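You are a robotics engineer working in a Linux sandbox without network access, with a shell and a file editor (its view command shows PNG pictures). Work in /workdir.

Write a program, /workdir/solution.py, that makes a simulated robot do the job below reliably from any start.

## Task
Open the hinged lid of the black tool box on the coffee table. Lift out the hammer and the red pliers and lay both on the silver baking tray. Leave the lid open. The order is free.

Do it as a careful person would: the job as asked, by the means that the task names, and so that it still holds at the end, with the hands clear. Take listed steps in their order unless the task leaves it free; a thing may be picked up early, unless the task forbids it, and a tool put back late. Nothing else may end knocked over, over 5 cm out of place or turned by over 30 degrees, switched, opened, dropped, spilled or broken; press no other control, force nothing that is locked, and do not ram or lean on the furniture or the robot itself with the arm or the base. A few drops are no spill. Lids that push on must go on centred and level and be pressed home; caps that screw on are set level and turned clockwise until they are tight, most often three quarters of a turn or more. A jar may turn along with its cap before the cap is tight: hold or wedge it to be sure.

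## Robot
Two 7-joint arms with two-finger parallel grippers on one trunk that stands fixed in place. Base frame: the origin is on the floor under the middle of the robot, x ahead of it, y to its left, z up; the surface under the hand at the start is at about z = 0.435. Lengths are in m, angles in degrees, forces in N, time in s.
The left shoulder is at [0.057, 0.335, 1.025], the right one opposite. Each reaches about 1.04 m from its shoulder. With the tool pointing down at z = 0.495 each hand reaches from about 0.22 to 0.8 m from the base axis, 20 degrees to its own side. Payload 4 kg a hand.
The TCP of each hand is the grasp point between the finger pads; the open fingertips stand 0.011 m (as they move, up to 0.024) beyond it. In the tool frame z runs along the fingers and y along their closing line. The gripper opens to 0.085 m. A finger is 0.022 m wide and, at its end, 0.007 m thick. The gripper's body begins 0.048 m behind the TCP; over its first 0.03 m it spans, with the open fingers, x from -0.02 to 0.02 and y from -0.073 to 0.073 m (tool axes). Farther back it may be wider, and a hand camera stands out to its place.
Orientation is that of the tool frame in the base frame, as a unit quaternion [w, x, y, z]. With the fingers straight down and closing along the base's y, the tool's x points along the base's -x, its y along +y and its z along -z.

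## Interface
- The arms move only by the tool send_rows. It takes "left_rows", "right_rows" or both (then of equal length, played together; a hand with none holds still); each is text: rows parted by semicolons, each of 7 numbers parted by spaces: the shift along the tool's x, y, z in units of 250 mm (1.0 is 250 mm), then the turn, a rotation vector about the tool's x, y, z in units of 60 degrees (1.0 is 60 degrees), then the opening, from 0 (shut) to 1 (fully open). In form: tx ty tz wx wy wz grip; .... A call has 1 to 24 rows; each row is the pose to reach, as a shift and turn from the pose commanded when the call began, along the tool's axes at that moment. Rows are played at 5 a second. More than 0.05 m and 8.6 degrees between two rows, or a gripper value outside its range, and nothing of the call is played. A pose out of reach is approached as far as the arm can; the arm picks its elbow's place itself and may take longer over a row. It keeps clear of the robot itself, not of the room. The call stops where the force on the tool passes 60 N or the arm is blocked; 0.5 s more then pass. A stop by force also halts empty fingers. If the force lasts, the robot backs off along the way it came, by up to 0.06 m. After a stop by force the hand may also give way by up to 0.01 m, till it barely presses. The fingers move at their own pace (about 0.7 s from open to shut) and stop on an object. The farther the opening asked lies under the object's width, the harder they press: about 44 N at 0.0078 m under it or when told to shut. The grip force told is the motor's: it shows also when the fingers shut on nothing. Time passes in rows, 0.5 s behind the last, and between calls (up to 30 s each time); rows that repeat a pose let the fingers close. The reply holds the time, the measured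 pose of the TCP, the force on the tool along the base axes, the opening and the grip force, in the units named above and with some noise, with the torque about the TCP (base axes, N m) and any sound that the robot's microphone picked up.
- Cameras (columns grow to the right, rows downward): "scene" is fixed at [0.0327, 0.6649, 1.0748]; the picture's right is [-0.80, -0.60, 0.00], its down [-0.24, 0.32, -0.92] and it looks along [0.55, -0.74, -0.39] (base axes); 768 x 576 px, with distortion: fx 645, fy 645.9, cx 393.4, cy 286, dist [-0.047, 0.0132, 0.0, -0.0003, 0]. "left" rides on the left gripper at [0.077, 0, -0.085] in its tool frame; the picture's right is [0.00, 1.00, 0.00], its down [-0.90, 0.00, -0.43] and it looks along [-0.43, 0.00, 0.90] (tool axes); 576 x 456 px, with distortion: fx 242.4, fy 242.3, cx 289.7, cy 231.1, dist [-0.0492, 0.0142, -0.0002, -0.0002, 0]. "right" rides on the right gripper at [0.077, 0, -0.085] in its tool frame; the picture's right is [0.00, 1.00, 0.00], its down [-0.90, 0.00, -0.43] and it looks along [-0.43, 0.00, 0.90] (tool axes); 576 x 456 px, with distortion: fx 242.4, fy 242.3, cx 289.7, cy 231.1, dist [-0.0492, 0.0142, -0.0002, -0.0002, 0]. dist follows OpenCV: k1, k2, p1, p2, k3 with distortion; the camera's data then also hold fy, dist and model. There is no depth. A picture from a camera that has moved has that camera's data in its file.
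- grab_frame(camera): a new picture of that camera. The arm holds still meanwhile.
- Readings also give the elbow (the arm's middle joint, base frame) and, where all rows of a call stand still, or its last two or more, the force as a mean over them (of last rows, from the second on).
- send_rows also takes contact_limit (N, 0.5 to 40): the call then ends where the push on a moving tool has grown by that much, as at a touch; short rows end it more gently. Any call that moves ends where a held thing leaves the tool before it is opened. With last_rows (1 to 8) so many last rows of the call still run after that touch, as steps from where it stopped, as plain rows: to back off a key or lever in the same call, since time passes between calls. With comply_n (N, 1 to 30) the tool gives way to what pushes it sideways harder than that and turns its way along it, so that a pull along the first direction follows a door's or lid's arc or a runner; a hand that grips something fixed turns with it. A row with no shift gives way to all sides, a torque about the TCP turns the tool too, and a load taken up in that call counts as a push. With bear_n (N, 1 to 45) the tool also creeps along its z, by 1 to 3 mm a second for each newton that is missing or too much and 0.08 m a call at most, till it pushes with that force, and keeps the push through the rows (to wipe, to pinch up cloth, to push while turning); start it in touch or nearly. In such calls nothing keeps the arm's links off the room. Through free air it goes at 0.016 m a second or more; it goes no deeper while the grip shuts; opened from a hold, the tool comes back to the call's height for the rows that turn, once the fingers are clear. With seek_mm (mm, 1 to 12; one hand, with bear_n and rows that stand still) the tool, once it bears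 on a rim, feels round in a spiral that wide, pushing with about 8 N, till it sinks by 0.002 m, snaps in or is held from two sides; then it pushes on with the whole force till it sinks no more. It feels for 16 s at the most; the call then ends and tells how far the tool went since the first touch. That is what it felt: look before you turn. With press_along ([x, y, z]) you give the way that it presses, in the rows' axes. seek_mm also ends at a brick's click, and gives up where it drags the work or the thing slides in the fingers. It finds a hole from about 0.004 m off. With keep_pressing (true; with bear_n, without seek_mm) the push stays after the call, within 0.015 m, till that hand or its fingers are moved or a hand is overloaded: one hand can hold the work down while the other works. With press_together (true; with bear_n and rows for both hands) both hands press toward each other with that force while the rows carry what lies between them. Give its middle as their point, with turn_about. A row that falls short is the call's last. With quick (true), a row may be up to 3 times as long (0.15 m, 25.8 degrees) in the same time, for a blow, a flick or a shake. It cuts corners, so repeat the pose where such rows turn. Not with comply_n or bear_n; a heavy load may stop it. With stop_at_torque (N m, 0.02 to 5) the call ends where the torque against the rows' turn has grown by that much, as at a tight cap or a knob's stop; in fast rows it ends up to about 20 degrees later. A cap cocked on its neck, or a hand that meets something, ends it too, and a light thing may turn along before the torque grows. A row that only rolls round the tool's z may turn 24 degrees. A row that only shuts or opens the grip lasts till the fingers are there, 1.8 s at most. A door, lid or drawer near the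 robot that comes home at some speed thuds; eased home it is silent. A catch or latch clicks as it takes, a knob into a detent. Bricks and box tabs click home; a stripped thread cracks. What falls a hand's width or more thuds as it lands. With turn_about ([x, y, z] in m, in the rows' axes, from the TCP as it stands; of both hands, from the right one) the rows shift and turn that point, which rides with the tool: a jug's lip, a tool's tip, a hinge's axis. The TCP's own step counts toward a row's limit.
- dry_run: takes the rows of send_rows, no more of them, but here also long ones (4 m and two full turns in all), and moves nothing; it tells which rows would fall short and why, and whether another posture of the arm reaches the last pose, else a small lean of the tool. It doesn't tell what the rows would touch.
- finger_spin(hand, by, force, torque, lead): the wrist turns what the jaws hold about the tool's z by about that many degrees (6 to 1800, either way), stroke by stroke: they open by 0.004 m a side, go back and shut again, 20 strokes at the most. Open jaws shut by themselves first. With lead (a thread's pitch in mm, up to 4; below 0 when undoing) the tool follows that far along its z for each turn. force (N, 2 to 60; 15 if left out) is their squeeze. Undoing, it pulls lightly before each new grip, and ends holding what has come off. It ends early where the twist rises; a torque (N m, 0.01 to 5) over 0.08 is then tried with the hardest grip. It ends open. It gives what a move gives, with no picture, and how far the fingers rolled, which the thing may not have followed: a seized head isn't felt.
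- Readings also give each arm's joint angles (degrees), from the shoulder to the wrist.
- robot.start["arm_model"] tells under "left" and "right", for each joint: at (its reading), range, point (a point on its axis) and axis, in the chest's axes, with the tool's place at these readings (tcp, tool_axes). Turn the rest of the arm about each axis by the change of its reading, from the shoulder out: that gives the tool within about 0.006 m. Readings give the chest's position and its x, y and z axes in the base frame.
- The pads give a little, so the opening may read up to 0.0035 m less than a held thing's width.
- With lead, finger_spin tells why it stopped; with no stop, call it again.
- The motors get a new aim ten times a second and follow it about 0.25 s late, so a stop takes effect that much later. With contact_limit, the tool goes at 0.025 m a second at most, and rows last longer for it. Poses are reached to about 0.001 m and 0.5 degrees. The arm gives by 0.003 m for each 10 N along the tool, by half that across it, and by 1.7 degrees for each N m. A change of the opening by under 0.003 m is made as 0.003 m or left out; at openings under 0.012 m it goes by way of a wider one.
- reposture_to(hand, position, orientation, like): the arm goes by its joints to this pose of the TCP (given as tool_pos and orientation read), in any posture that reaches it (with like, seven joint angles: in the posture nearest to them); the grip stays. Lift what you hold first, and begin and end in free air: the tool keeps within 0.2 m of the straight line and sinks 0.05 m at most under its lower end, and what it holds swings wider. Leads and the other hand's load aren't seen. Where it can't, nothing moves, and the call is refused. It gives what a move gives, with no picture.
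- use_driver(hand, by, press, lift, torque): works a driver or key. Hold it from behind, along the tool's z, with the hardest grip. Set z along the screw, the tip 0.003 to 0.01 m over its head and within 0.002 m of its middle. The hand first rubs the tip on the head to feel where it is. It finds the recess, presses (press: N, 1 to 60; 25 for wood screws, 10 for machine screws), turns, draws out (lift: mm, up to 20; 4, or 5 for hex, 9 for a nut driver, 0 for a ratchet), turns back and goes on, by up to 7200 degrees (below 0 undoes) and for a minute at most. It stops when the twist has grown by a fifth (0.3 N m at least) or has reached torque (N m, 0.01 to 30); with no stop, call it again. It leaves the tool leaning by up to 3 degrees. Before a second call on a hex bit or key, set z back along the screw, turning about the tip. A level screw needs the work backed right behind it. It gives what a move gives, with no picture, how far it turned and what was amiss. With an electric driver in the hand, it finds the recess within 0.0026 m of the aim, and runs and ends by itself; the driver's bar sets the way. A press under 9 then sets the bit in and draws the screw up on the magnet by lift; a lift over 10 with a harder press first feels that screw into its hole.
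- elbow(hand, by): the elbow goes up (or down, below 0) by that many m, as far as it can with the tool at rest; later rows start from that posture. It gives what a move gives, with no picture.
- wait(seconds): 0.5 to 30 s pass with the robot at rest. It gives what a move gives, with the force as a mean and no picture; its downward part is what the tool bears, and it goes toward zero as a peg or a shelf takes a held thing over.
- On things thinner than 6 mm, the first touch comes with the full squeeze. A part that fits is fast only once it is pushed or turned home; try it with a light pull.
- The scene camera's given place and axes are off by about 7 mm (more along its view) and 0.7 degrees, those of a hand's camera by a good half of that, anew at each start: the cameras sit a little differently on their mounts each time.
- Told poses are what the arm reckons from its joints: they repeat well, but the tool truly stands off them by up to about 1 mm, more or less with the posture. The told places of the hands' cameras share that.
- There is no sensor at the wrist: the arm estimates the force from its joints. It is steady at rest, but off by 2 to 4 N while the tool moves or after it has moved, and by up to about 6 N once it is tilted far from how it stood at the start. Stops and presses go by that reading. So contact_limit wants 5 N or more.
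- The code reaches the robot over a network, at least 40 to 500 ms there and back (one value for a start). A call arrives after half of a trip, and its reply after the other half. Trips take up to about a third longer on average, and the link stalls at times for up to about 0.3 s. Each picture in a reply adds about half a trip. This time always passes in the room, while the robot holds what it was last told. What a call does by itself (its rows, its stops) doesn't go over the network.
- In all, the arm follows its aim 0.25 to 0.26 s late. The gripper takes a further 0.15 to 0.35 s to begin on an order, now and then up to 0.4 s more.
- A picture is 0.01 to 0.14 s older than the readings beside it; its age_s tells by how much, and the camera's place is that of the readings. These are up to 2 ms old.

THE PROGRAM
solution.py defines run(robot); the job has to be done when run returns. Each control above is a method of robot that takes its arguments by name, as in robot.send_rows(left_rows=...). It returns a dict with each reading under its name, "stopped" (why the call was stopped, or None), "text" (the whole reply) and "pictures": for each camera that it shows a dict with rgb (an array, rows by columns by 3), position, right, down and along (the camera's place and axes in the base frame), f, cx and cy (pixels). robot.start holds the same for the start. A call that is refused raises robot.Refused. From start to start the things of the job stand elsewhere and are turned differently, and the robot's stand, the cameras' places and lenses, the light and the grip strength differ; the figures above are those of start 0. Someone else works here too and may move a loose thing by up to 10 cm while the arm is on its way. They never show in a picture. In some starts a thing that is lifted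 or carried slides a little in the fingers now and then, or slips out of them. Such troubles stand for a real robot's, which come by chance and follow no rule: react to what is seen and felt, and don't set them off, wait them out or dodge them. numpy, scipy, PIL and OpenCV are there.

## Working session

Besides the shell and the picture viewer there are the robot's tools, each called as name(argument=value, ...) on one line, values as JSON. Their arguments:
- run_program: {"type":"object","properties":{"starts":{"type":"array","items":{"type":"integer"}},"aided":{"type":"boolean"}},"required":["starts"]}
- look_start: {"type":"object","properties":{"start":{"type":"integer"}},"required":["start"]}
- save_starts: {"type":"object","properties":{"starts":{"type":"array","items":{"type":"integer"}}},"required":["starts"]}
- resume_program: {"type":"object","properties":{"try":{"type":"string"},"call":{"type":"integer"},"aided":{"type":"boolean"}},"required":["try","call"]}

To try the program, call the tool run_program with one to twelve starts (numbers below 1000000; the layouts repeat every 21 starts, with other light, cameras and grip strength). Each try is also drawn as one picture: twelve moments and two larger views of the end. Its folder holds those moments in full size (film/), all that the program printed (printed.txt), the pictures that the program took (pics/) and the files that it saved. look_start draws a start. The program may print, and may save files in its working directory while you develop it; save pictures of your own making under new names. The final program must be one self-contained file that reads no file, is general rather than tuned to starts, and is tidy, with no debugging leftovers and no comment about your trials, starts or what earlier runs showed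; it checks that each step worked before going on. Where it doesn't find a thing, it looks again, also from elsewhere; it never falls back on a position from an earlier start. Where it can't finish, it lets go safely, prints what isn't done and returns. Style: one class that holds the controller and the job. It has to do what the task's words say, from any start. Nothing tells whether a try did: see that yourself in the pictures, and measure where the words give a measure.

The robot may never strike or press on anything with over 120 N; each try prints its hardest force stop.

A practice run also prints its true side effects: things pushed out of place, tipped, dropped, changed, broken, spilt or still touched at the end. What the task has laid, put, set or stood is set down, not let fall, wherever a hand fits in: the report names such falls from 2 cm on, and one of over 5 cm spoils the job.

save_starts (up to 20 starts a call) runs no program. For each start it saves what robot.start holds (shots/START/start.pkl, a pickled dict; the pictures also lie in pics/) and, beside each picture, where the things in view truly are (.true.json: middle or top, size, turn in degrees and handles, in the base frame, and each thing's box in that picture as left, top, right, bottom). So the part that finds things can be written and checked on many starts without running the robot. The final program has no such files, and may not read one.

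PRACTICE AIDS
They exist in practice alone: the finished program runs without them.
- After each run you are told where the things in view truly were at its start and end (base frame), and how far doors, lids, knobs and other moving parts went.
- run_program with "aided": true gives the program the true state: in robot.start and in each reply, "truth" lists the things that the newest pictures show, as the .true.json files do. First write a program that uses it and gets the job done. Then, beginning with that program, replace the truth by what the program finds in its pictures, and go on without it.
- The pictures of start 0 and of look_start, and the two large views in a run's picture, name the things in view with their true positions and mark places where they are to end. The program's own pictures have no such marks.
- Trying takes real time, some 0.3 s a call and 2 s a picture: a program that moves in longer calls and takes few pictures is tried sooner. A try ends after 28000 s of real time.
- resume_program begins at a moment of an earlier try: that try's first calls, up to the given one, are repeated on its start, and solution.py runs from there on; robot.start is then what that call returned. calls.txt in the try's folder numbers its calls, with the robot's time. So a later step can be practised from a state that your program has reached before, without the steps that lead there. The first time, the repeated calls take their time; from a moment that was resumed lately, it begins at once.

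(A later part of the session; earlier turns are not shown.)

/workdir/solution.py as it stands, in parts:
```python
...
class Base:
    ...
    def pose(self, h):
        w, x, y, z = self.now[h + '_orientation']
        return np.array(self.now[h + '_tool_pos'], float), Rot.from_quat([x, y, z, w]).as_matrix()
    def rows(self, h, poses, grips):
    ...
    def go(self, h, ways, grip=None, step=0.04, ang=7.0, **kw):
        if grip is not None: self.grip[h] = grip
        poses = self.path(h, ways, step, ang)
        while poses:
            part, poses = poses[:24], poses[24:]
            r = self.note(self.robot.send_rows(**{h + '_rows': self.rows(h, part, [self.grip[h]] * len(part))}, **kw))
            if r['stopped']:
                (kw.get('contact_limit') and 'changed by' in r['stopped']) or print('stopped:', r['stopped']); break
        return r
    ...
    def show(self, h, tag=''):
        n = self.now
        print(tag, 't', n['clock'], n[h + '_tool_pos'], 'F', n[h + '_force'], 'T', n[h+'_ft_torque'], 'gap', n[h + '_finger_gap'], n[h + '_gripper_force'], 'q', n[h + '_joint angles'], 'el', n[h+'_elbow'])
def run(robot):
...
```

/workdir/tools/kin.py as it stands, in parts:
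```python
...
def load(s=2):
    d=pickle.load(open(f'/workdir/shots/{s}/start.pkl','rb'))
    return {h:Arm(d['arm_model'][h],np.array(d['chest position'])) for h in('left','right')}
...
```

View /workdir/out/a.jpg

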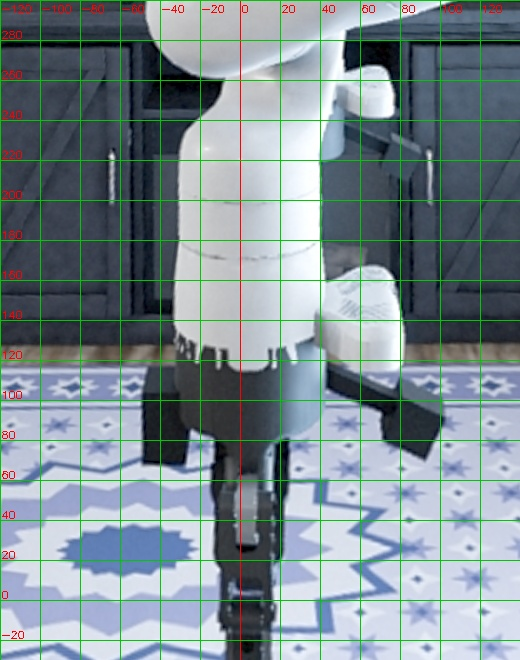

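```bash
cd /workdir; mkdir -p src; cat > src/10_head.py <<'E'
"""Open the tool box and lay the hammer and the pliers on the baking tray."""
import itertools

import cv2
import numpy as np
from scipy.optimize import minimize
from scipy.spatial.transform import Rotation


class ToolBoxJob:
    """Controller and job. Lengths are in m, angles in degrees, forces in N.

    A pose is (position, rotation matrix); a place is (x, y, yaw) on the table.
    The box's x runs along its hinge and its y points to its front.
    """

    HANDS = ('left', 'right')
    DOWN = np.diag([-1.0, 1.0, -1.0])
    OPENING = 0.085
    TABLE = 0.435
    SAFE = 0.87                      # height at which a hand clears the open lid
    PARK = {'left': (0.42, 0.46, 0.92), 'right': (0.42, -0.46, 0.92)}

    BOX_HALF = (0.2, 0.1)
    BOX_WALL = 0.005
    BOX_FLOOR = 0.439
    RIM = 0.559
    LID_TOP = 0.614
    BAR_TOP = 0.633
    HINGE = (0.0, -0.107, 0.559)
    LID_OPEN = 105.0

    def __init__(self, robot):
        self.robot = robot
        self.now = dict(robot.start)
        self.grip = {hand: 1.0 for hand in self.HANDS}
        self.arms = {hand: self.read_arm(hand) for hand in self.HANDS}
        self.shapes = {}
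        self.box = None
        self.tray = None
        self.lid_angle = 0.0

    # ------------------------------------------------------------ geometry

    @staticmethod
    def turn(axis, degrees):
        """Rotation about 'x', 'y', 'z' or a unit vector."""
        x, y, z = np.eye(3)['xyz'.index(axis)] if isinstance(axis, str) else axis
        cross = np.array([[0, -z, y], [z, 0, -x], [-y, x, 0]])
        angle = np.radians(degrees)
        return np.eye(3) + np.sin(angle) * cross + (1 - np.cos(angle)) * cross @ cross

    @staticmethod
    def rotvec(matrix):
        return np.degrees(Rotation.from_matrix(matrix).as_rotvec())

    @staticmethod
    def wrap(degrees, period=360.0):
        return (degrees + period / 2) % period - period / 2

    def from_place(self, place, points):
        return np.asarray(points) @ self.turn('z', place[2]).T + (place[0], place[1], 0.0)

    def to_place(self, place, points):
        return (np.asarray(points) - (place[0], place[1], 0.0)) @ self.turn('z', place[2])

    def placed(self, place, position, rotation):
        """A pose given in a place's frame, in the base frame."""
        return self.from_place(place, position), self.turn('z', place[2]) @ rotation

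    @staticmethod
    def shifted(pose, by):
        return pose[0] + by, pose[1]

    @staticmethod
    def raised(pose, height):
        return np.array([pose[0][0], pose[0][1], height]), pose[1]

    @staticmethod
    def swung(pose, centre, rotation):
        return centre + rotation @ (pose[0] - centre), rotation @ pose[1]

    def between(self, start, ways, step, angle):
        """Poses from start through the ways, at most step and angle apart."""
        poses = []
        for end in ways:
            spin = self.rotvec(start[1].T @ end[1])
            count = int(np.ceil(max(np.linalg.norm(end[0] - start[0]) / step,
                                    np.linalg.norm(spin) / angle, 1e-6)))
            for share in np.arange(1, count + 1) / count:
                part = Rotation.from_rotvec(spin * share, degrees=True).as_matrix()
                poses.append((start[0] + (end[0] - start[0]) * share, start[1] @ part))
            start = end
        return poses

E
cat > src/20_arm.py <<'E'
    # ----------------------------------------------------------- arm model

    def read_arm(self, hand):
        model = self.now['arm_model'][hand]
        chest = np.array(self.now['chest position'])
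        axes = np.array(self.now['chest axes']).T
        joint_axes = np.array(model['axis']) @ axes.T
        position, rotation = self.pose(hand)
        camera = self.now['pictures'][hand]
        return {'at': np.array(model['at']),
                'range': np.array(model['range']),
                'point': np.array(model['point']) @ axes.T + chest,
                'axis': joint_axes / np.linalg.norm(joint_axes, axis=1, keepdims=True),
                'tcp': axes @ model['tcp'] + chest,
                'tool': axes @ np.array(model['tool_axes']).T,
                'eye': rotation.T @ (camera['position'] - position),
                'gaze': rotation.T @ camera['along']}

    def forward(self, hand, joints):
        """The tool's pose, and a point and the axis of each joint."""
        arm = self.arms[hand]
        rotation, shift, points, axes = np.eye(3), np.zeros(3), [], []
        for point, axis, angle in zip(arm['point'], arm['axis'], joints - arm['at']):
            points.append(rotation @ point + shift)
            axes.append(rotation @ axis)
            rotation = rotation @ self.turn(axis, angle)
            shift = points[-1] - rotation @ point
        return (rotation @ arm['tcp'] + shift, rotation @ arm['tool']), np.array(points), np.array(axes)

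    def solve(self, hand, pose, joints, hold_elbow=False):
        """Joint angles near the given ones that reach the pose, or None."""
        low, high = self.arms[hand]['range'].T + [[3.0], [-3.0]]
        joints, best, idle = np.clip(joints, low, high), np.inf, 0
        for _ in range(40):
            (position, rotation), points, axes = self.forward(hand, joints)
            miss = np.r_[pose[0] - position, 0.3 * np.radians(self.rotvec(pose[1] @ rotation.T))]
            size = np.linalg.norm(miss)
            if size < 5e-4:
                return joints
            best, idle = (size, 0) if size < 0.97 * best else (best, idle + 1)
            if idle > 3:
                break
            jacobian = np.vstack([np.cross(axes, position - points).T, 0.3 * axes.T])
            if hold_elbow:
                jacobian[:, 2] = 0.0
            for _ in range(3):
                step = np.degrees(jacobian.T @ np.linalg.solve(jacobian @ jacobian.T + 1e-4 * np.eye(6), miss))
                stuck = ((joints >= high) & (step > 0)) | ((joints <= low) & (step < 0))
                if not stuck.any():
                    break
                jacobian[:, stuck] = 0.0
            joints = np.clip(joints + step * min(1.0, 25.0 / np.abs(step).max(initial=1e-9)), low, high)
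        return None

    def postures(self, hand, pose):
        """Elbow-up postures that reach the pose."""
        found = []
        for elbow, roll in itertools.product((-60.0, -30.0, 0.0, 30.0), (-90.0, 30.0, 150.0)):
            joints = np.array([0.0, 75.0, elbow, 80.0, roll, 45.0, 0.0])
            tool = self.forward(hand, joints)[0][1]
            last_axis = self.arms[hand]['axis'][6] @ self.arms[hand]['tool'][:, 2]
            joints[6] = last_axis * self.rotvec(tool.T @ pose[1])[2]
            joints = self.solve(hand, pose, joints, hold_elbow=True)
            if joints is None:
                continue
            mirrored = self.wrap(joints * [1, 1, 1, 1, 1, -1, 1] + [0, 0, 0, 0, 180, 0, 180])
            for option in (joints, self.solve(hand, pose, mirrored, hold_elbow=True)):
                if option is not None and all(np.abs(option - other).max() > 5 for other in found):
                    found.append(option)
        return found

    def lift_reserve(self, points, axes, pose):
        """How much weight the shoulder can still bear at the tool."""
        shoulder, elbow, wrist = points[1], points[3], points[5]
        masses = ((2.33, (shoulder + elbow) / 2), (1.61, (elbow + wrist) / 2), (2.28, (wrist + pose[0]) / 2))
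        lever = lambda point: abs(np.cross(point - shoulder, (0.0, 0.0, 1.0)) @ axes[1])
        own = sum(9.81 * mass * lever(point) for mass, point in masses)
        return (37.0 - own) / max(lever(pose[0]), 0.1)

    def follow(self, hand, joints, poses):
        """How well the arm can follow the poses from a posture (0 is well), or None."""
        limits = self.arms[hand]['range']
        cost = abs(joints[2] + 30.0) / 200.0
        margin, reserve, room = 25.0, 20.0, 0.05
        for pose in poses:
            joints = self.solve(hand, pose, joints)
            if joints is None:
                return None
            _, points, axes = self.forward(hand, joints)
            links = np.vstack([np.linspace(points[5], points[3], 8), np.linspace(points[3], points[1], 6)])
            room = min(room, self.clearance(np.c_[links, np.full(len(links), 0.05)]))
            margin = min(margin, np.abs(joints[:, None] - limits).min())
            reserve = min(reserve, self.lift_reserve(points, axes, pose))
        if room < 0.012:
            return None
        return cost + ((25.0 - margin) / 20.0) ** 2 + ((20.0 - reserve) / 10.0) ** 2 + (0.05 - room) / 0.04

    def ranked_postures(self, hand, ways):
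        """(cost, posture at the first pose) for following the ways, best first."""
        poses = [ways[0]] + self.between(ways[0], ways[1:], 0.12, 22.0)
        options = [(self.follow(hand, joints, poses), joints) for joints in self.postures(hand, ways[0])]
        return sorted((option for option in options if option[0] is not None), key=lambda option: option[0])

    # ----------------------------------------------------------- clearance

    def tip_reach(self, gap):
        """How far the fingertips stand beyond the TCP at an opening."""
        return np.sqrt(0.0575 ** 2 - (gap / 2 - 0.0055) ** 2) - 0.033

    def hand_shape(self, hand, gap):
        """The hand as balls (x, y, z, radius) in the tool frame."""
        if (hand, gap) not in self.shapes:
            tip, half, share = self.tip_reach(gap), gap / 2, gap / self.OPENING
            joint = np.array([half + 0.0257, tip - 0.051])
            knuckle = np.array([0.0555 + 0.0066 * min(1.0, 1.7 * share), -0.063 - 0.024 * share])
            outline = [(half + 0.0035, tip - back, 0.004) for back in (0.004, 0.012, 0.02, 0.03)]
            outline += [(half + 0.011, tip - 0.036, 0.006)]
            outline += [(*point, 0.007) for point in np.linspace(joint, knuckle, 4)]
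            balls = [(x, side * y, z, r) for y, z, r in outline for side in (-1, 1) for x in (-0.007, 0.007)]
            balls += [(0.0, y, -0.068, 0.02) for y in (-0.025, 0.0, 0.025)]
            balls += [(0.0, 0.0, -back, 0.041) for back in np.arange(0.105, 0.29, 0.025)]
            balls += [(0.0, 0.0, -0.31, 0.055), (-0.036, 0.0, -0.09, 0.02), (-0.036, 0.0, -0.115, 0.02)]
            balls += [(0.056, y, -0.155, 0.028) for y in (-0.025, 0.0, 0.025)]
            balls += [(*(self.arms[hand]['eye'] - 0.016 * self.arms[hand]['gaze']), 0.025)]
            self.shapes[hand, gap] = np.array(balls)
        return self.shapes[hand, gap]

    @staticmethod
    def posed(balls, pose):
        return np.c_[balls[:, :3] @ pose[1].T + pose[0], balls[:, 3]]

    @staticmethod
    def block_distance(points, low, high):
        beyond = np.maximum(np.asarray(low) - points, points - np.asarray(high))
        return np.linalg.norm(np.maximum(beyond, 0.0), axis=1) + np.minimum(beyond.max(axis=1), 0.0)

    def clearance(self, balls):
        """Least distance of the balls from the box's walls and its lid."""
        if self.box is None:
            return 1.0
        points = self.to_place(self.box, balls[:, :3])
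        (length, width), wall = self.BOX_HALF, self.BOX_WALL
        folded = np.c_[np.abs(points[:, :2]), points[:, 2]]
        on_lid = (points - self.HINGE) @ self.turn('x', self.lid_angle) + self.HINGE
        distance = np.min([
            self.block_distance(folded, (length - wall, -1.0, 0.0), (length, width, self.RIM)),
            self.block_distance(folded, (-1.0, width - wall, 0.0), (length, width, self.RIM)),
            self.block_distance(on_lid, (-length, -width, self.RIM), (length, width + 0.006, self.LID_TOP)),
            self.block_distance(on_lid, (-0.08, -0.011, self.RIM), (0.08, 0.011, self.BAR_TOP))], axis=0)
        return float((distance - balls[:, 3]).min())

E
cat > src/30_move.py <<'E'
    # --------------------------------------------------------------- moves

    def call(self, control, **arguments):
        reply = getattr(self.robot, control)(**arguments)
        self.now.update(reply)
        return reply

    def pose(self, hand):
        w, x, y, z = self.now[hand + '_orientation']
        return np.array(self.now[hand + '_tool_pos']), Rotation.from_quat([x, y, z, w]).as_matrix()

    def force(self, hand):
        return np.array(self.now[hand + '_force'])

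    def gap(self, hand):
        return self.now[hand + '_finger_gap']

    def rows(self, hand, start, poses):
        lines = []
        for position, rotation in poses:
            row = (*(start[1].T @ (position - start[0]) / 0.25),
                   *(self.rotvec(start[1].T @ rotation) / 60.0), self.grip[hand])
            lines.append(' '.join('%.5f' % value for value in row))
        return {hand + '_rows': ';'.join(lines)}

    def is_at(self, hand, pose, within=0.008):
        position, rotation = self.pose(hand)
        return (np.linalg.norm(position - pose[0]) < within
                and np.linalg.norm(self.rotvec(rotation.T @ pose[1])) < 500 * within)

    def go(self, hand, ways, step=0.04, angle=7.0, **options):
        """Move through the ways in straight lines. True if nothing stopped the hand."""
        start = self.pose(hand)
        poses = self.between(start, ways, step, angle)
        while poses:
            part, poses = poses[:24], poses[24:]
            if self.call('send_rows', **self.rows(hand, start, part), **options)['stopped']:
                return False
            start = part[-1]
            if not self.is_at(hand, start, 0.02):
                return False
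        return True

    def nudge(self, hand, by, step=0.01, **options):
        return self.go(hand, [self.shifted(self.pose(hand), by)], step, **options)

    def feel(self, hand, by, limit=6.0):
        """Creep by the shift until the hand touches something. True if it did."""
        goal = self.shifted(self.pose(hand), by)
        self.go(hand, [goal], 0.002, contact_limit=limit)
        return 'force' in (self.now['stopped'] or '')

    def set_gap(self, hand, gap):
        self.grip[hand] = float(np.clip(gap / self.OPENING, 0.0, 1.0))
        self.go(hand, [self.pose(hand)])

    def in_reach(self, hand, ways):
        start = self.pose(hand)
        poses = self.between(start, ways, 0.2, 30.0)
        if len(poses) > 24:
            poses = ways[:24]
        try:
            return 'every row is in reach' in self.robot.dry_run(**self.rows(hand, start, poses))['text']
        except self.robot.Refused:
            return False

    def reposture(self, hand, pose, joints):
        x, y, z, w = Rotation.from_matrix(pose[1]).as_quat()
        try:
            self.call('reposture_to', hand=hand, position=pose[0].tolist(),
                      orientation=[w, x, y, z], like=joints.tolist())
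        except self.robot.Refused:
            return False
        return self.is_at(hand, pose)

    def rise(self, hand):
        """Straight up to the height at which the hand may travel."""
        if self.pose(hand)[0][2] < self.SAFE - 0.01:
            self.go(hand, [self.raised(self.pose(hand), self.SAFE)])
        return self.pose(hand)[0][2] > self.SAFE - 0.03

    def get_ready(self, hand, ways):
        """Bring the hand high over the first way, in a posture from which it can follow them all."""
        ways = [self.raised(ways[0], max(self.SAFE, ways[0][0][2]))] + list(ways)
        if not self.rise(hand):
            return False
        for _, joints in self.ranked_postures(hand, ways)[:4]:
            if self.reposture(hand, ways[0], joints) and self.in_reach(hand, ways[1:]):
                return True
        return False

    def park(self, hand):
        pose = np.array(self.PARK[hand]), self.DOWN
        return self.is_at(hand, pose) or self.get_ready(hand, [pose])

E
cat > tools/d1.py <<'E'

def run(robot):
    import time
    b = ToolBoxJob(robot)
    def truth(cam='left'):
        b.call('grab_frame',camera=cam); return {t['name']:t for t in b.now['truth']}
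    def st():
        T=truth(); return T['tool box lid']['now'],T['tool box']['centre'],T['tool box']['yaw']
    def show(h,tag=''):
        n=b.now; print(tag,n['clock'],n[h+'_tool_pos'],'F',n[h+'_force'],'q',n[h+'_joint angles'],n['stopped'])
    lid=[t for t in robot.start['truth'] if 'lid' in t['name']][0]
    b.box=np.array([*lid['centre'][:2],0.0]); c=b.box*[1,1,0]
    A=np.array([0.011,0.046,0.011])
    R=b.turn('x',35)@b.DOWN@b.turn('z',90)
    back=b.placed(b.box,np.array([-0.09,-0.125,0.545])-R@(A*[1,0,1]),R)
    print(b.get_ready('right',[b.shifted(back,[0,-0.02,0.08]),back])); show('right')
    b.go('right',[b.shifted(back,[0,-0.02,0.08]),back]); print(b.feel('right',[0,0.04,0],5)); show('right')
    h='left'
    R=b.turn('z',2)@b.turn('x',-60)@b.DOWN@b.turn('z',-90)
    front=b.placed(b.box,np.array([-0.105,0.125,0.552])-R@A,R)
    print(b.get_ready(h,[b.shifted(front,[0,0.02,0.08]),front,b.shifted(front,[0,-0.03,0])])); show(h)
    b.go(h,[b.shifted(front,[0,0.02,0.08]),front]); print(b.feel(h,[0,-0.04,0],6)); show(h)
    def log():
        p,R=b.pose(h)
        print('A',((p+R@A-c)*1000).round(1),'B',((p+R@(A*[1,-1,1])-c)*1000).round(1),b.now['left_force'],b.now['left_ft_torque'],st())
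    log()
    for i in range(5):
        b.nudge(h,[0,-0.005,0],0.002)
        if b.now['left_force'][1]>20: break
    log()
    for i in range(7):
        p,R=b.pose(h)
        if not b.go(h,[b.swung((p,R),p+R@A,b.turn('y',-2))],angle=0.7): print(b.now['stopped'])
        ex=[l for l in b.now['text'].split('\n') if not l.startswith(('left','right','chest','clock'))]
        if ex: print(ex)
        log()
    b.call('grab_frame',camera='scene')
    b.nudge(h,[0,0.04,0],0.004); print(st())
E
cat src/10_head.py src/20_arm.py src/30_move.py tools/d1.py > solution.py
python3 - <<'E'
import pickle, time, numpy as np
exec(open('solution.py').read())
class R: start=pickle.load(open('shots/4/start.pkl','rb'))
b=ToolBoxJob(R); b.box=np.array([0.694,0.061,0])
R_=b.turn('z',2)@b.turn('x',-60)@b.DOWN@b.turn('z',-90)
front=b.placed(b.box,np.array([-0.06,0.14,0.55]),R_)
t=time.time()
for c,j in b.ranked_postures('left',[b.raised(front,0.87),front]): print(round(c,2),j.round())
print(time.time()-t)
E
```

```text
0.0 [-29.  63. -30.  76. -37.  63. 122.]
0.0 [-29.  63. -30.  76. 143. -63. -58.]
0.15 [-14.  58.   0.  77. -60.  77. 135.]
0.15 [-14.  58.   0.  76. 120. -77. -46.]
0.28 [-40.  74. -60.  75.  -3.  56.  99.]
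0.31 [  2.  61.  30.  77. -79.  94. 141.]
0.31 [  2.  61.  30.  77. 101. -94. -39.]
0.05249667167663574
```

run_program(starts=[4,31], aided=true)

```text
start 4: the program ran to its end; ended at 53 s after 32 calls; force stops 0; side effects: none; picture: runs/014_start4/film.png
truly, at the start (base frame, m): tool box lid middle [0.694, 0.061, 0.602], turned to -0.0 degrees (shut 0.0, open 105.0); baking tray middle [0.611, -0.248, 0.444], turned -167.0 degrees
truly, at the end (base frame, m): tool box lid middle [0.696, 0.053, 0.602], turned to -0.0 degrees (shut 0.0, open 105.0); baking tray middle [0.611, -0.248, 0.444], turned -167.0 degrees; tool box middle [0.696, 0.052, 0.496], turned -180.0 degrees
truly, parts that move: tool box lid turns from 0 (shut) to 105 (open) degrees: -0 at the start, -0 to 0.1 on the way, -0 at the end
True
 3.5 [0.6038, -0.0994, 0.8701] F [1.9, 0.1, 0.4] q [-11.8, 50.3, -31.6, 82.0, -15.0, 47.8, 91.3] None
True
 9.8 [0.6047, -0.0588, 0.5476] F [1.7, -0.4, -0.4] q [-5.9, 86.9, -30.2, 71.9, -11.2, 24.3, 103.8] stopped in row 14 (right hand): the force on the tool changed by as much as was asked; the commanded pose now lies on the row's line, as far along as the tool got
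True
 24.4 [0.6343, 0.2225, 0.8703] F [0.2, -0.5, -1.2] q [-30.6, 63.2, -30.0, 73.9, -35.1, 65.4, 121.1] None
True
 30.9 [0.6353, 0.18, 0.5479] F [0.2, 1.6, -1.1] q [-23.4, 101.0, -28.3, 51.2, -32.5, 57.4, 136.1] stopped in row 15 (left hand): the force on the tool changed by as much as was asked; the commanded pose now lies on the row's line, as far along as the tool got
A [-104.1  102.4  551.9] B [-12.2 105.6 552.1] [0.2, 1.6, -1.1] [-0.12, -0.01, 0.0] (-0.0, [0.694, 0.06, 0.496], 180.0)
A [-103.5   91.9  551.1] B [-11.6  93.5 551.2] [-3.4, 19.9, -0.5] [-0.41, 0.25, -0.88] (-0.0, [0.697, 0.051, 0.496], -180.0)
A [-104.5   91.1  550.6] B [-12.6  92.8 554. ] [-4.0, 17.4, -1.9] [-0.22, 0.11, -0.78] (-0.0, [0.698, 0.05, 0.496], -180.0)
stopped in row 3 (left hand): the held thing left the tool; the commanded pose is now the measured one
['stopped in row 3 (left hand): the held thing left the tool; the commanded pose is now the measured one']
A [-103.8   91.8  551.1] B [-12.1  93.1 557.6] [0.1, 2.7, -1.6] [-0.17, 0.05, -0.15] (-0.0, [0.698, 0.05, 0.496], 180.0)
A [-104.    92.2  549.1] B [-12.5  94.1 558.5] [1.7, 4.3, -4.4] [-0.09, 0.18, -0.13] (-0.0, [0.698, 0.05, 0.496], 180.0)
A [-104.2   92.4  547.2] B [-12.9  94.5 558.9] [3.2, 2.5, -9.2] [0.02, 0.34, 0.09] (0.1, [0.698, 0.05, 0.496], 180.0)
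A [-105.4   92.4  545.1] B [-14.5  94.6 559.4] [2.8, 1.3, -10.4] [0.36, 0.42, 0.22] (0.1, [0.697, 0.05, 0.496], -180.0)
A [-105.7   91.9  544.5] B [-15.3  93.9 561.5] [3.7, 1.3, -13.3] [0.19, 0.46, 0.12] (0.1, [0.696, 0.05, 0.497], -180.0)
A [-105.8   91.6  544. ] B [-16.   93.7 564.1] [3.6, 0.7, -14.1] [0.24, 0.45, -0.11] (0.1, [0.696, 0.05, 0.498], -179.0)
(-0.0, [0.696, 0.052, 0.496], -180.0)

start 31: the program ran to its end; ended at 57 s after 31 calls; force stops 0; side effects: none; picture: runs/014_start31/film.png
truly, at the start (base frame, m): tool box lid middle [0.433, 0.061, 0.602], turned to -0.0 degrees (shut 0.0, open 105.0); baking tray middle [0.421, -0.227, 0.444], turned -1.0 degrees
truly, at the end (base frame, m): tool box lid middle [0.433, 0.056, 0.602], turned to -0.0 degrees (shut 0.0, open 105.0); baking tray middle [0.421, -0.227, 0.444], turned -1.0 degrees; tool box middle [0.433, 0.055, 0.496], turned -179.0 degrees
truly, parts that move: tool box lid turns from 0 (shut) to 105 (open) degrees: -0 at the start, -0 to 0.1 on the way, -0 at the end
True
 10.7 [0.3431, -0.0994, 0.8702] F [-1.2, -0.9, 0.2] q [-11.4, 26.0, -28.4, 133.0, 123.0, -26.1, -50.9] None
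True
 17.4 [0.3413, -0.059, 0.5473] F [-1.7, -2.8, 0.5] q [-26.0, 104.9, -50.7, 120.0, 142.8, 33.5, -29.1] stopped in row 12 (right hand): the force on the tool changed by as much as was asked; the commanded pose now lies on the row's line, as far along as the tool got
True
 27.9 [0.3738, 0.223, 0.8696] F [-0.1, 0.0, 0.3] q [-47.6, 47.0, -27.5, 125.6, 132.5, -49.5, -24.3] None
True
 34.8 [0.3721, 0.1794, 0.5485] F [-0.9, -0.1, -0.1] q [-44.0, 98.8, -24.3, 103.8, 130.1, -27.2, 1.1] stopped in row 14 (left hand): the force on the tool changed by as much as was asked; the commanded pose now lies on the row's line, as far along as the tool got
A [-106.4  101.8  552.5] B [-14.4 105.  552.6] [-0.9, -0.1, -0.1] [0.13, -0.06, 0.1] (-0.0, [0.433, 0.059, 0.496], -180.0)
A [-106.5   95.4  551.7] B [-14.5  96.5 551.5] [-5.0, 20.3, 2.9] [0.04, 0.24, -0.94] (-0.0, [0.435, 0.054, 0.496], -180.0)
['head pan, tilt: [13.9, 68.8]']
A [-107.4   94.7  551.1] B [-15.5  96.2 553.7] [-6.5, 19.3, 2.5] [0.06, 0.23, -0.81] (-0.0, [0.435, 0.053, 0.496], -180.0)
stopped in row 3 (left hand): the held thing left the tool; the commanded pose is now the measured one
['head pan, tilt: [13.9, 68.8]', 'stopped in row 3 (left hand): the held thing left the tool; the commanded pose is now the measured one']
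A [-107.1   95.3  550.5] B [-15.3  96.6 556.5] [-0.7, 3.7, 1.0] [0.0, -0.04, -0.07] (-0.0, [0.435, 0.053, 0.496], 180.0)
['head pan, tilt: [13.9, 68.8]']
A [-106.9   95.6  549.9] B [-15.3  97.2 558.5] [-0.1, 3.7, -1.6] [0.13, 0.07, 0.0] (-0.0, [0.435, 0.053, 0.496], 180.0)
['head pan, tilt: [13.9, 68.8]']
A [-106.8   95.8  547.4] B [-15.5  97.8 558.9] [0.7, 4.3, -5.0] [0.25, 0.2, -0.09] (0.0, [0.435, 0.053, 0.496], 180.0)
['head pan, tilt: [13.9, 68.8]']
A [-106.7   95.4  545.3] B [-15.8  97.8 559.4] [1.1, 3.5, -10.3] [0.14, 0.38, 0.06] (0.1, [0.435, 0.053, 0.497], -180.0)
['head pan, tilt: [13.9, 68.8]']
A [-106.6   95.   546.6] B [-16.2  96.8 563.6] [0.7, 2.6, -11.8] [0.15, 0.53, 0.07] (0.1, [0.435, 0.053, 0.499], -180.0)
['head pan, tilt: [13.9, 68.8]']
A [-106.6   93.8  548.1] B [-17.   95.8 568.7] [0.6, 3.6, -11.4] [0.24, 0.54, 0.16] (0.1, [0.434, 0.054, 0.501], -180.0)
(-0.0, [0.433, 0.055, 0.496], -179.0)
```

```bash
cd /workdir && ls && cat src/10_head.py src/20_arm.py src/30_move.py tools/d1.py
```

```text
out
pics
runs
shots
solution.py
src
start0
tools
"""Open the tool box and lay the hammer and the pliers on the baking tray."""
import itertools

import cv2
import numpy as np
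from scipy.optimize import minimize
from scipy.spatial.transform import Rotation


class ToolBoxJob:
    """Controller and job. Lengths are in m, angles in degrees, forces in N.

    A pose is (position, rotation matrix); a place is (x, y, yaw) on the table.
    The box's x runs along its hinge and its y points to its front.
    """

    HANDS = ('left', 'right')
    DOWN = np.diag([-1.0, 1.0, -1.0])
    OPENING = 0.085
    TABLE = 0.435
    SAFE = 0.87                      # height at which a hand clears the open lid
    PARK = {'left': (0.42, 0.46, 0.92), 'right': (0.42, -0.46, 0.92)}

    BOX_HALF = (0.2, 0.1)
    BOX_WALL = 0.005
    BOX_FLOOR = 0.439
    RIM = 0.559
    LID_TOP = 0.614
    BAR_TOP = 0.633
    HINGE = (0.0, -0.107, 0.559)
    LID_OPEN = 105.0

    def __init__(self, robot):
        self.robot = robot
        self.now = dict(robot.start)
        self.grip = {hand: 1.0 for hand in self.HANDS}
        self.arms = {hand: self.read_arm(hand) for hand in self.HANDS}
        self.shapes = {}
        self.box = None
        self.tray = None
        self.lid_angle = 0.0

    # ------------------------------------------------------------ geometry

    @staticmethod
    def turn(axis, degrees):
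        """Rotation about 'x', 'y', 'z' or a unit vector."""
        x, y, z = np.eye(3)['xyz'.index(axis)] if isinstance(axis, str) else axis
        cross = np.array([[0, -z, y], [z, 0, -x], [-y, x, 0]])
        angle = np.radians(degrees)
        return np.eye(3) + np.sin(angle) * cross + (1 - np.cos(angle)) * cross @ cross

    @staticmethod
    def rotvec(matrix):
        return np.degrees(Rotation.from_matrix(matrix).as_rotvec())

    @staticmethod
    def wrap(degrees, period=360.0):
        return (degrees + period / 2) % period - period / 2

    def from_place(self, place, points):
        return np.asarray(points) @ self.turn('z', place[2]).T + (place[0], place[1], 0.0)

    def to_place(self, place, points):
        return (np.asarray(points) - (place[0], place[1], 0.0)) @ self.turn('z', place[2])

    def placed(self, place, position, rotation):
        """A pose given in a place's frame, in the base frame."""
        return self.from_place(place, position), self.turn('z', place[2]) @ rotation

    @staticmethod
    def shifted(pose, by):
        return pose[0] + by, pose[1]

    @staticmethod
    def raised(pose, height):
        return np.array([pose[0][0], pose[0][1], height]), pose[1]

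    @staticmethod
    def swung(pose, centre, rotation):
        return centre + rotation @ (pose[0] - centre), rotation @ pose[1]

    def between(self, start, ways, step, angle):
        """Poses from start through the ways, at most step and angle apart."""
        poses = []
        for end in ways:
            spin = self.rotvec(start[1].T @ end[1])
            count = int(np.ceil(max(np.linalg.norm(end[0] - start[0]) / step,
                                    np.linalg.norm(spin) / angle, 1e-6)))
            for share in np.arange(1, count + 1) / count:
                part = Rotation.from_rotvec(spin * share, degrees=True).as_matrix()
                poses.append((start[0] + (end[0] - start[0]) * share, start[1] @ part))
            start = end
        return poses

    # ----------------------------------------------------------- arm model

    def read_arm(self, hand):
        model = self.now['arm_model'][hand]
        chest = np.array(self.now['chest position'])
        axes = np.array(self.now['chest axes']).T
        joint_axes = np.array(model['axis']) @ axes.T
        position, rotation = self.pose(hand)
        camera = self.now['pictures'][hand]
        return {'at': np.array(model['at']),
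                'range': np.array(model['range']),
                'point': np.array(model['point']) @ axes.T + chest,
                'axis': joint_axes / np.linalg.norm(joint_axes, axis=1, keepdims=True),
                'tcp': axes @ model['tcp'] + chest,
                'tool': axes @ np.array(model['tool_axes']).T,
                'eye': rotation.T @ (camera['position'] - position),
                'gaze': rotation.T @ camera['along']}

    def forward(self, hand, joints):
        """The tool's pose, and a point and the axis of each joint."""
        arm = self.arms[hand]
        rotation, shift, points, axes = np.eye(3), np.zeros(3), [], []
        for point, axis, angle in zip(arm['point'], arm['axis'], joints - arm['at']):
            points.append(rotation @ point + shift)
            axes.append(rotation @ axis)
            rotation = rotation @ self.turn(axis, angle)
            shift = points[-1] - rotation @ point
        return (rotation @ arm['tcp'] + shift, rotation @ arm['tool']), np.array(points), np.array(axes)

    def solve(self, hand, pose, joints, hold_elbow=False):
        """Joint angles near the given ones that reach the pose, or None."""
        low, high = self.arms[hand]['range'].T + [[3.0], [-3.0]]
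        joints, best, idle = np.clip(joints, low, high), np.inf, 0
        for _ in range(40):
            (position, rotation), points, axes = self.forward(hand, joints)
            miss = np.r_[pose[0] - position, 0.3 * np.radians(self.rotvec(pose[1] @ rotation.T))]
            size = np.linalg.norm(miss)
            if size < 5e-4:
                return joints
            best, idle = (size, 0) if size < 0.97 * best else (best, idle + 1)
            if idle > 3:
                break
            jacobian = np.vstack([np.cross(axes, position - points).T, 0.3 * axes.T])
            if hold_elbow:
                jacobian[:, 2] = 0.0
            for _ in range(3):
                step = np.degrees(jacobian.T @ np.linalg.solve(jacobian @ jacobian.T + 1e-4 * np.eye(6), miss))
                stuck = ((joints >= high) & (step > 0)) | ((joints <= low) & (step < 0))
                if not stuck.any():
                    break
                jacobian[:, stuck] = 0.0
            joints = np.clip(joints + step * min(1.0, 25.0 / np.abs(step).max(initial=1e-9)), low, high)
        return None

    def postures(self, hand, pose):
        """Elbow-up postures that reach the pose."""
        found = []
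        for elbow, roll in itertools.product((-60.0, -30.0, 0.0, 30.0), (-90.0, 30.0, 150.0)):
            joints = np.array([0.0, 75.0, elbow, 80.0, roll, 45.0, 0.0])
            tool = self.forward(hand, joints)[0][1]
            last_axis = self.arms[hand]['axis'][6] @ self.arms[hand]['tool'][:, 2]
            joints[6] = last_axis * self.rotvec(tool.T @ pose[1])[2]
            joints = self.solve(hand, pose, joints, hold_elbow=True)
            if joints is None:
                continue
            mirrored = self.wrap(joints * [1, 1, 1, 1, 1, -1, 1] + [0, 0, 0, 0, 180, 0, 180])
            for option in (joints, self.solve(hand, pose, mirrored, hold_elbow=True)):
                if option is not None and all(np.abs(option - other).max() > 5 for other in found):
                    found.append(option)
        return found

    def lift_reserve(self, points, axes, pose):
        """How much weight the shoulder can still bear at the tool."""
        shoulder, elbow, wrist = points[1], points[3], points[5]
        masses = ((2.33, (shoulder + elbow) / 2), (1.61, (elbow + wrist) / 2), (2.28, (wrist + pose[0]) / 2))
        lever = lambda point: abs(np.cross(point - shoulder, (0.0, 0.0, 1.0)) @ axes[1])
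        own = sum(9.81 * mass * lever(point) for mass, point in masses)
        return (37.0 - own) / max(lever(pose[0]), 0.1)

    def follow(self, hand, joints, poses):
        """How well the arm can follow the poses from a posture (0 is well), or None."""
        limits = self.arms[hand]['range']
        cost = abs(joints[2] + 30.0) / 200.0
        margin, reserve, room = 25.0, 20.0, 0.05
        for pose in poses:
            joints = self.solve(hand, pose, joints)
            if joints is None:
                return None
            _, points, axes = self.forward(hand, joints)
            links = np.vstack([np.linspace(points[5], points[3], 8), np.linspace(points[3], points[1], 6)])
            room = min(room, self.clearance(np.c_[links, np.full(len(links), 0.05)]))
            margin = min(margin, np.abs(joints[:, None] - limits).min())
            reserve = min(reserve, self.lift_reserve(points, axes, pose))
        if room < 0.012:
            return None
        return cost + ((25.0 - margin) / 20.0) ** 2 + ((20.0 - reserve) / 10.0) ** 2 + (0.05 - room) / 0.04

    def ranked_postures(self, hand, ways):
        """(cost, posture at the first pose) for following the ways, best first."""
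        poses = [ways[0]] + self.between(ways[0], ways[1:], 0.12, 22.0)
        options = [(self.follow(hand, joints, poses), joints) for joints in self.postures(hand, ways[0])]
        return sorted((option for option in options if option[0] is not None), key=lambda option: option[0])

    # ----------------------------------------------------------- clearance

    def tip_reach(self, gap):
        """How far the fingertips stand beyond the TCP at an opening."""
        return np.sqrt(0.0575 ** 2 - (gap / 2 - 0.0055) ** 2) - 0.033

    def hand_shape(self, hand, gap):
        """The hand as balls (x, y, z, radius) in the tool frame."""
        if (hand, gap) not in self.shapes:
            tip, half, share = self.tip_reach(gap), gap / 2, gap / self.OPENING
            joint = np.array([half + 0.0257, tip - 0.051])
            knuckle = np.array([0.0555 + 0.0066 * min(1.0, 1.7 * share), -0.063 - 0.024 * share])
            outline = [(half + 0.0035, tip - back, 0.004) for back in (0.004, 0.012, 0.02, 0.03)]
            outline += [(half + 0.011, tip - 0.036, 0.006)]
            outline += [(*point, 0.007) for point in np.linspace(joint, knuckle, 4)]
            balls = [(x, side * y, z, r) for y, z, r in outline for side in (-1, 1) for x in (-0.007, 0.007)]
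            balls += [(0.0, y, -0.068, 0.02) for y in (-0.025, 0.0, 0.025)]
            balls += [(0.0, 0.0, -back, 0.041) for back in np.arange(0.105, 0.29, 0.025)]
            balls += [(0.0, 0.0, -0.31, 0.055), (-0.036, 0.0, -0.09, 0.02), (-0.036, 0.0, -0.115, 0.02)]
            balls += [(0.056, y, -0.155, 0.028) for y in (-0.025, 0.0, 0.025)]
            balls += [(*(self.arms[hand]['eye'] - 0.016 * self.arms[hand]['gaze']), 0.025)]
            self.shapes[hand, gap] = np.array(balls)
        return self.shapes[hand, gap]

    @staticmethod
    def posed(balls, pose):
        return np.c_[balls[:, :3] @ pose[1].T + pose[0], balls[:, 3]]

    @staticmethod
    def block_distance(points, low, high):
        beyond = np.maximum(np.asarray(low) - points, points - np.asarray(high))
        return np.linalg.norm(np.maximum(beyond, 0.0), axis=1) + np.minimum(beyond.max(axis=1), 0.0)

    def clearance(self, balls):
        """Least distance of the balls from the box's walls and its lid."""
        if self.box is None:
            return 1.0
        points = self.to_place(self.box, balls[:, :3])
        (length, width), wall = self.BOX_HALF, self.BOX_WALL
        folded = np.c_[np.abs(points[:, :2]), points[:, 2]]
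        on_lid = (points - self.HINGE) @ self.turn('x', self.lid_angle) + self.HINGE
        distance = np.min([
            self.block_distance(folded, (length - wall, -1.0, 0.0), (length, width, self.RIM)),
            self.block_distance(folded, (-1.0, width - wall, 0.0), (length, width, self.RIM)),
            self.block_distance(on_lid, (-length, -width, self.RIM), (length, width + 0.006, self.LID_TOP)),
            self.block_distance(on_lid, (-0.08, -0.011, self.RIM), (0.08, 0.011, self.BAR_TOP))], axis=0)
        return float((distance - balls[:, 3]).min())

    # --------------------------------------------------------------- moves

    def call(self, control, **arguments):
        reply = getattr(self.robot, control)(**arguments)
        self.now.update(reply)
        return reply

    def pose(self, hand):
        w, x, y, z = self.now[hand + '_orientation']
        return np.array(self.now[hand + '_tool_pos']), Rotation.from_quat([x, y, z, w]).as_matrix()

    def force(self, hand):
        return np.array(self.now[hand + '_force'])

    def gap(self, hand):
        return self.now[hand + '_finger_gap']

    def rows(self, hand, start, poses):
        lines = []
        for position, rotation in poses:
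            row = (*(start[1].T @ (position - start[0]) / 0.25),
                   *(self.rotvec(start[1].T @ rotation) / 60.0), self.grip[hand])
            lines.append(' '.join('%.5f' % value for value in row))
        return {hand + '_rows': ';'.join(lines)}

    def is_at(self, hand, pose, within=0.008):
        position, rotation = self.pose(hand)
        return (np.linalg.norm(position - pose[0]) < within
                and np.linalg.norm(self.rotvec(rotation.T @ pose[1])) < 500 * within)

    def go(self, hand, ways, step=0.04, angle=7.0, **options):
        """Move through the ways in straight lines. True if nothing stopped the hand."""
        start = self.pose(hand)
        poses = self.between(start, ways, step, angle)
        while poses:
            part, poses = poses[:24], poses[24:]
            if self.call('send_rows', **self.rows(hand, start, part), **options)['stopped']:
                return False
            start = part[-1]
            if not self.is_at(hand, start, 0.02):
                return False
        return True

    def nudge(self, hand, by, step=0.01, **options):
        return self.go(hand, [self.shifted(self.pose(hand), by)], step, **options)

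    def feel(self, hand, by, limit=6.0):
        """Creep by the shift until the hand touches something. True if it did."""
        goal = self.shifted(self.pose(hand), by)
        self.go(hand, [goal], 0.002, contact_limit=limit)
        return 'force' in (self.now['stopped'] or '')

    def set_gap(self, hand, gap):
        self.grip[hand] = float(np.clip(gap / self.OPENING, 0.0, 1.0))
        self.go(hand, [self.pose(hand)])

    def in_reach(self, hand, ways):
        start = self.pose(hand)
        poses = self.between(start, ways, 0.2, 30.0)
        if len(poses) > 24:
            poses = ways[:24]
        try:
            return 'every row is in reach' in self.robot.dry_run(**self.rows(hand, start, poses))['text']
        except self.robot.Refused:
            return False

    def reposture(self, hand, pose, joints):
        x, y, z, w = Rotation.from_matrix(pose[1]).as_quat()
        try:
            self.call('reposture_to', hand=hand, position=pose[0].tolist(),
                      orientation=[w, x, y, z], like=joints.tolist())
        except self.robot.Refused:
            return False
        return self.is_at(hand, pose)

    def rise(self, hand):
        """Straight up to the height at which the hand may travel."""
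        if self.pose(hand)[0][2] < self.SAFE - 0.01:
            self.go(hand, [self.raised(self.pose(hand), self.SAFE)])
        return self.pose(hand)[0][2] > self.SAFE - 0.03

    def get_ready(self, hand, ways):
        """Bring the hand high over the first way, in a posture from which it can follow them all."""
        ways = [self.raised(ways[0], max(self.SAFE, ways[0][0][2]))] + list(ways)
        if not self.rise(hand):
            return False
        for _, joints in self.ranked_postures(hand, ways)[:4]:
            if self.reposture(hand, ways[0], joints) and self.in_reach(hand, ways[1:]):
                return True
        return False

    def park(self, hand):
        pose = np.array(self.PARK[hand]), self.DOWN
        return self.is_at(hand, pose) or self.get_ready(hand, [pose])


def run(robot):
    import time
    b = ToolBoxJob(robot)
    def truth(cam='left'):
        b.call('grab_frame',camera=cam); return {t['name']:t for t in b.now['truth']}
    def st():
        T=truth(); return T['tool box lid']['now'],T['tool box']['centre'],T['tool box']['yaw']
    def show(h,tag=''):
        n=b.now; print(tag,n['clock'],n[h+'_tool_pos'],'F',n[h+'_force'],'q',n[h+'_joint angles'],n['stopped'])
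    lid=[t for t in robot.start['truth'] if 'lid' in t['name']][0]
    b.box=np.array([*lid['centre'][:2],0.0]); c=b.box*[1,1,0]
    A=np.array([0.011,0.046,0.011])
    R=b.turn('x',35)@b.DOWN@b.turn('z',90)
    back=b.placed(b.box,np.array([-0.09,-0.125,0.545])-R@(A*[1,0,1]),R)
    print(b.get_ready('right',[b.shifted(back,[0,-0.02,0.08]),back])); show('right')
    b.go('right',[b.shifted(back,[0,-0.02,0.08]),back]); print(b.feel('right',[0,0.04,0],5)); show('right')
    h='left'
    R=b.turn('z',2)@b.turn('x',-60)@b.DOWN@b.turn('z',-90)
    front=b.placed(b.box,np.array([-0.105,0.125,0.552])-R@A,R)
    print(b.get_ready(h,[b.shifted(front,[0,0.02,0.08]),front,b.shifted(front,[0,-0.03,0])])); show(h)
    b.go(h,[b.shifted(front,[0,0.02,0.08]),front]); print(b.feel(h,[0,-0.04,0],6)); show(h)
    def log():
        p,R=b.pose(h)
        print('A',((p+R@A-c)*1000).round(1),'B',((p+R@(A*[1,-1,1])-c)*1000).round(1),b.now['left_force'],b.now['left_ft_torque'],st())
    log()
    for i in range(5):
        b.nudge(h,[0,-0.005,0],0.002)
        if b.now['left_force'][1]>20: break
    log()
    for i in range(7):
        p,R=b.pose(h)
        if not b.go(h,[b.swung((p,R),p+R@A,b.turn('y',-2))],angle=0.7): print(b.now['stopped'])
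        ex=[l for l in b.now['text'].split('\n') if not l.startswith(('left','right','chest','clock'))]
        if ex: print(ex)
        log()
    b.call('grab_frame',camera='scene')
    b.nudge(h,[0,0.04,0],0.004); print(st())
```

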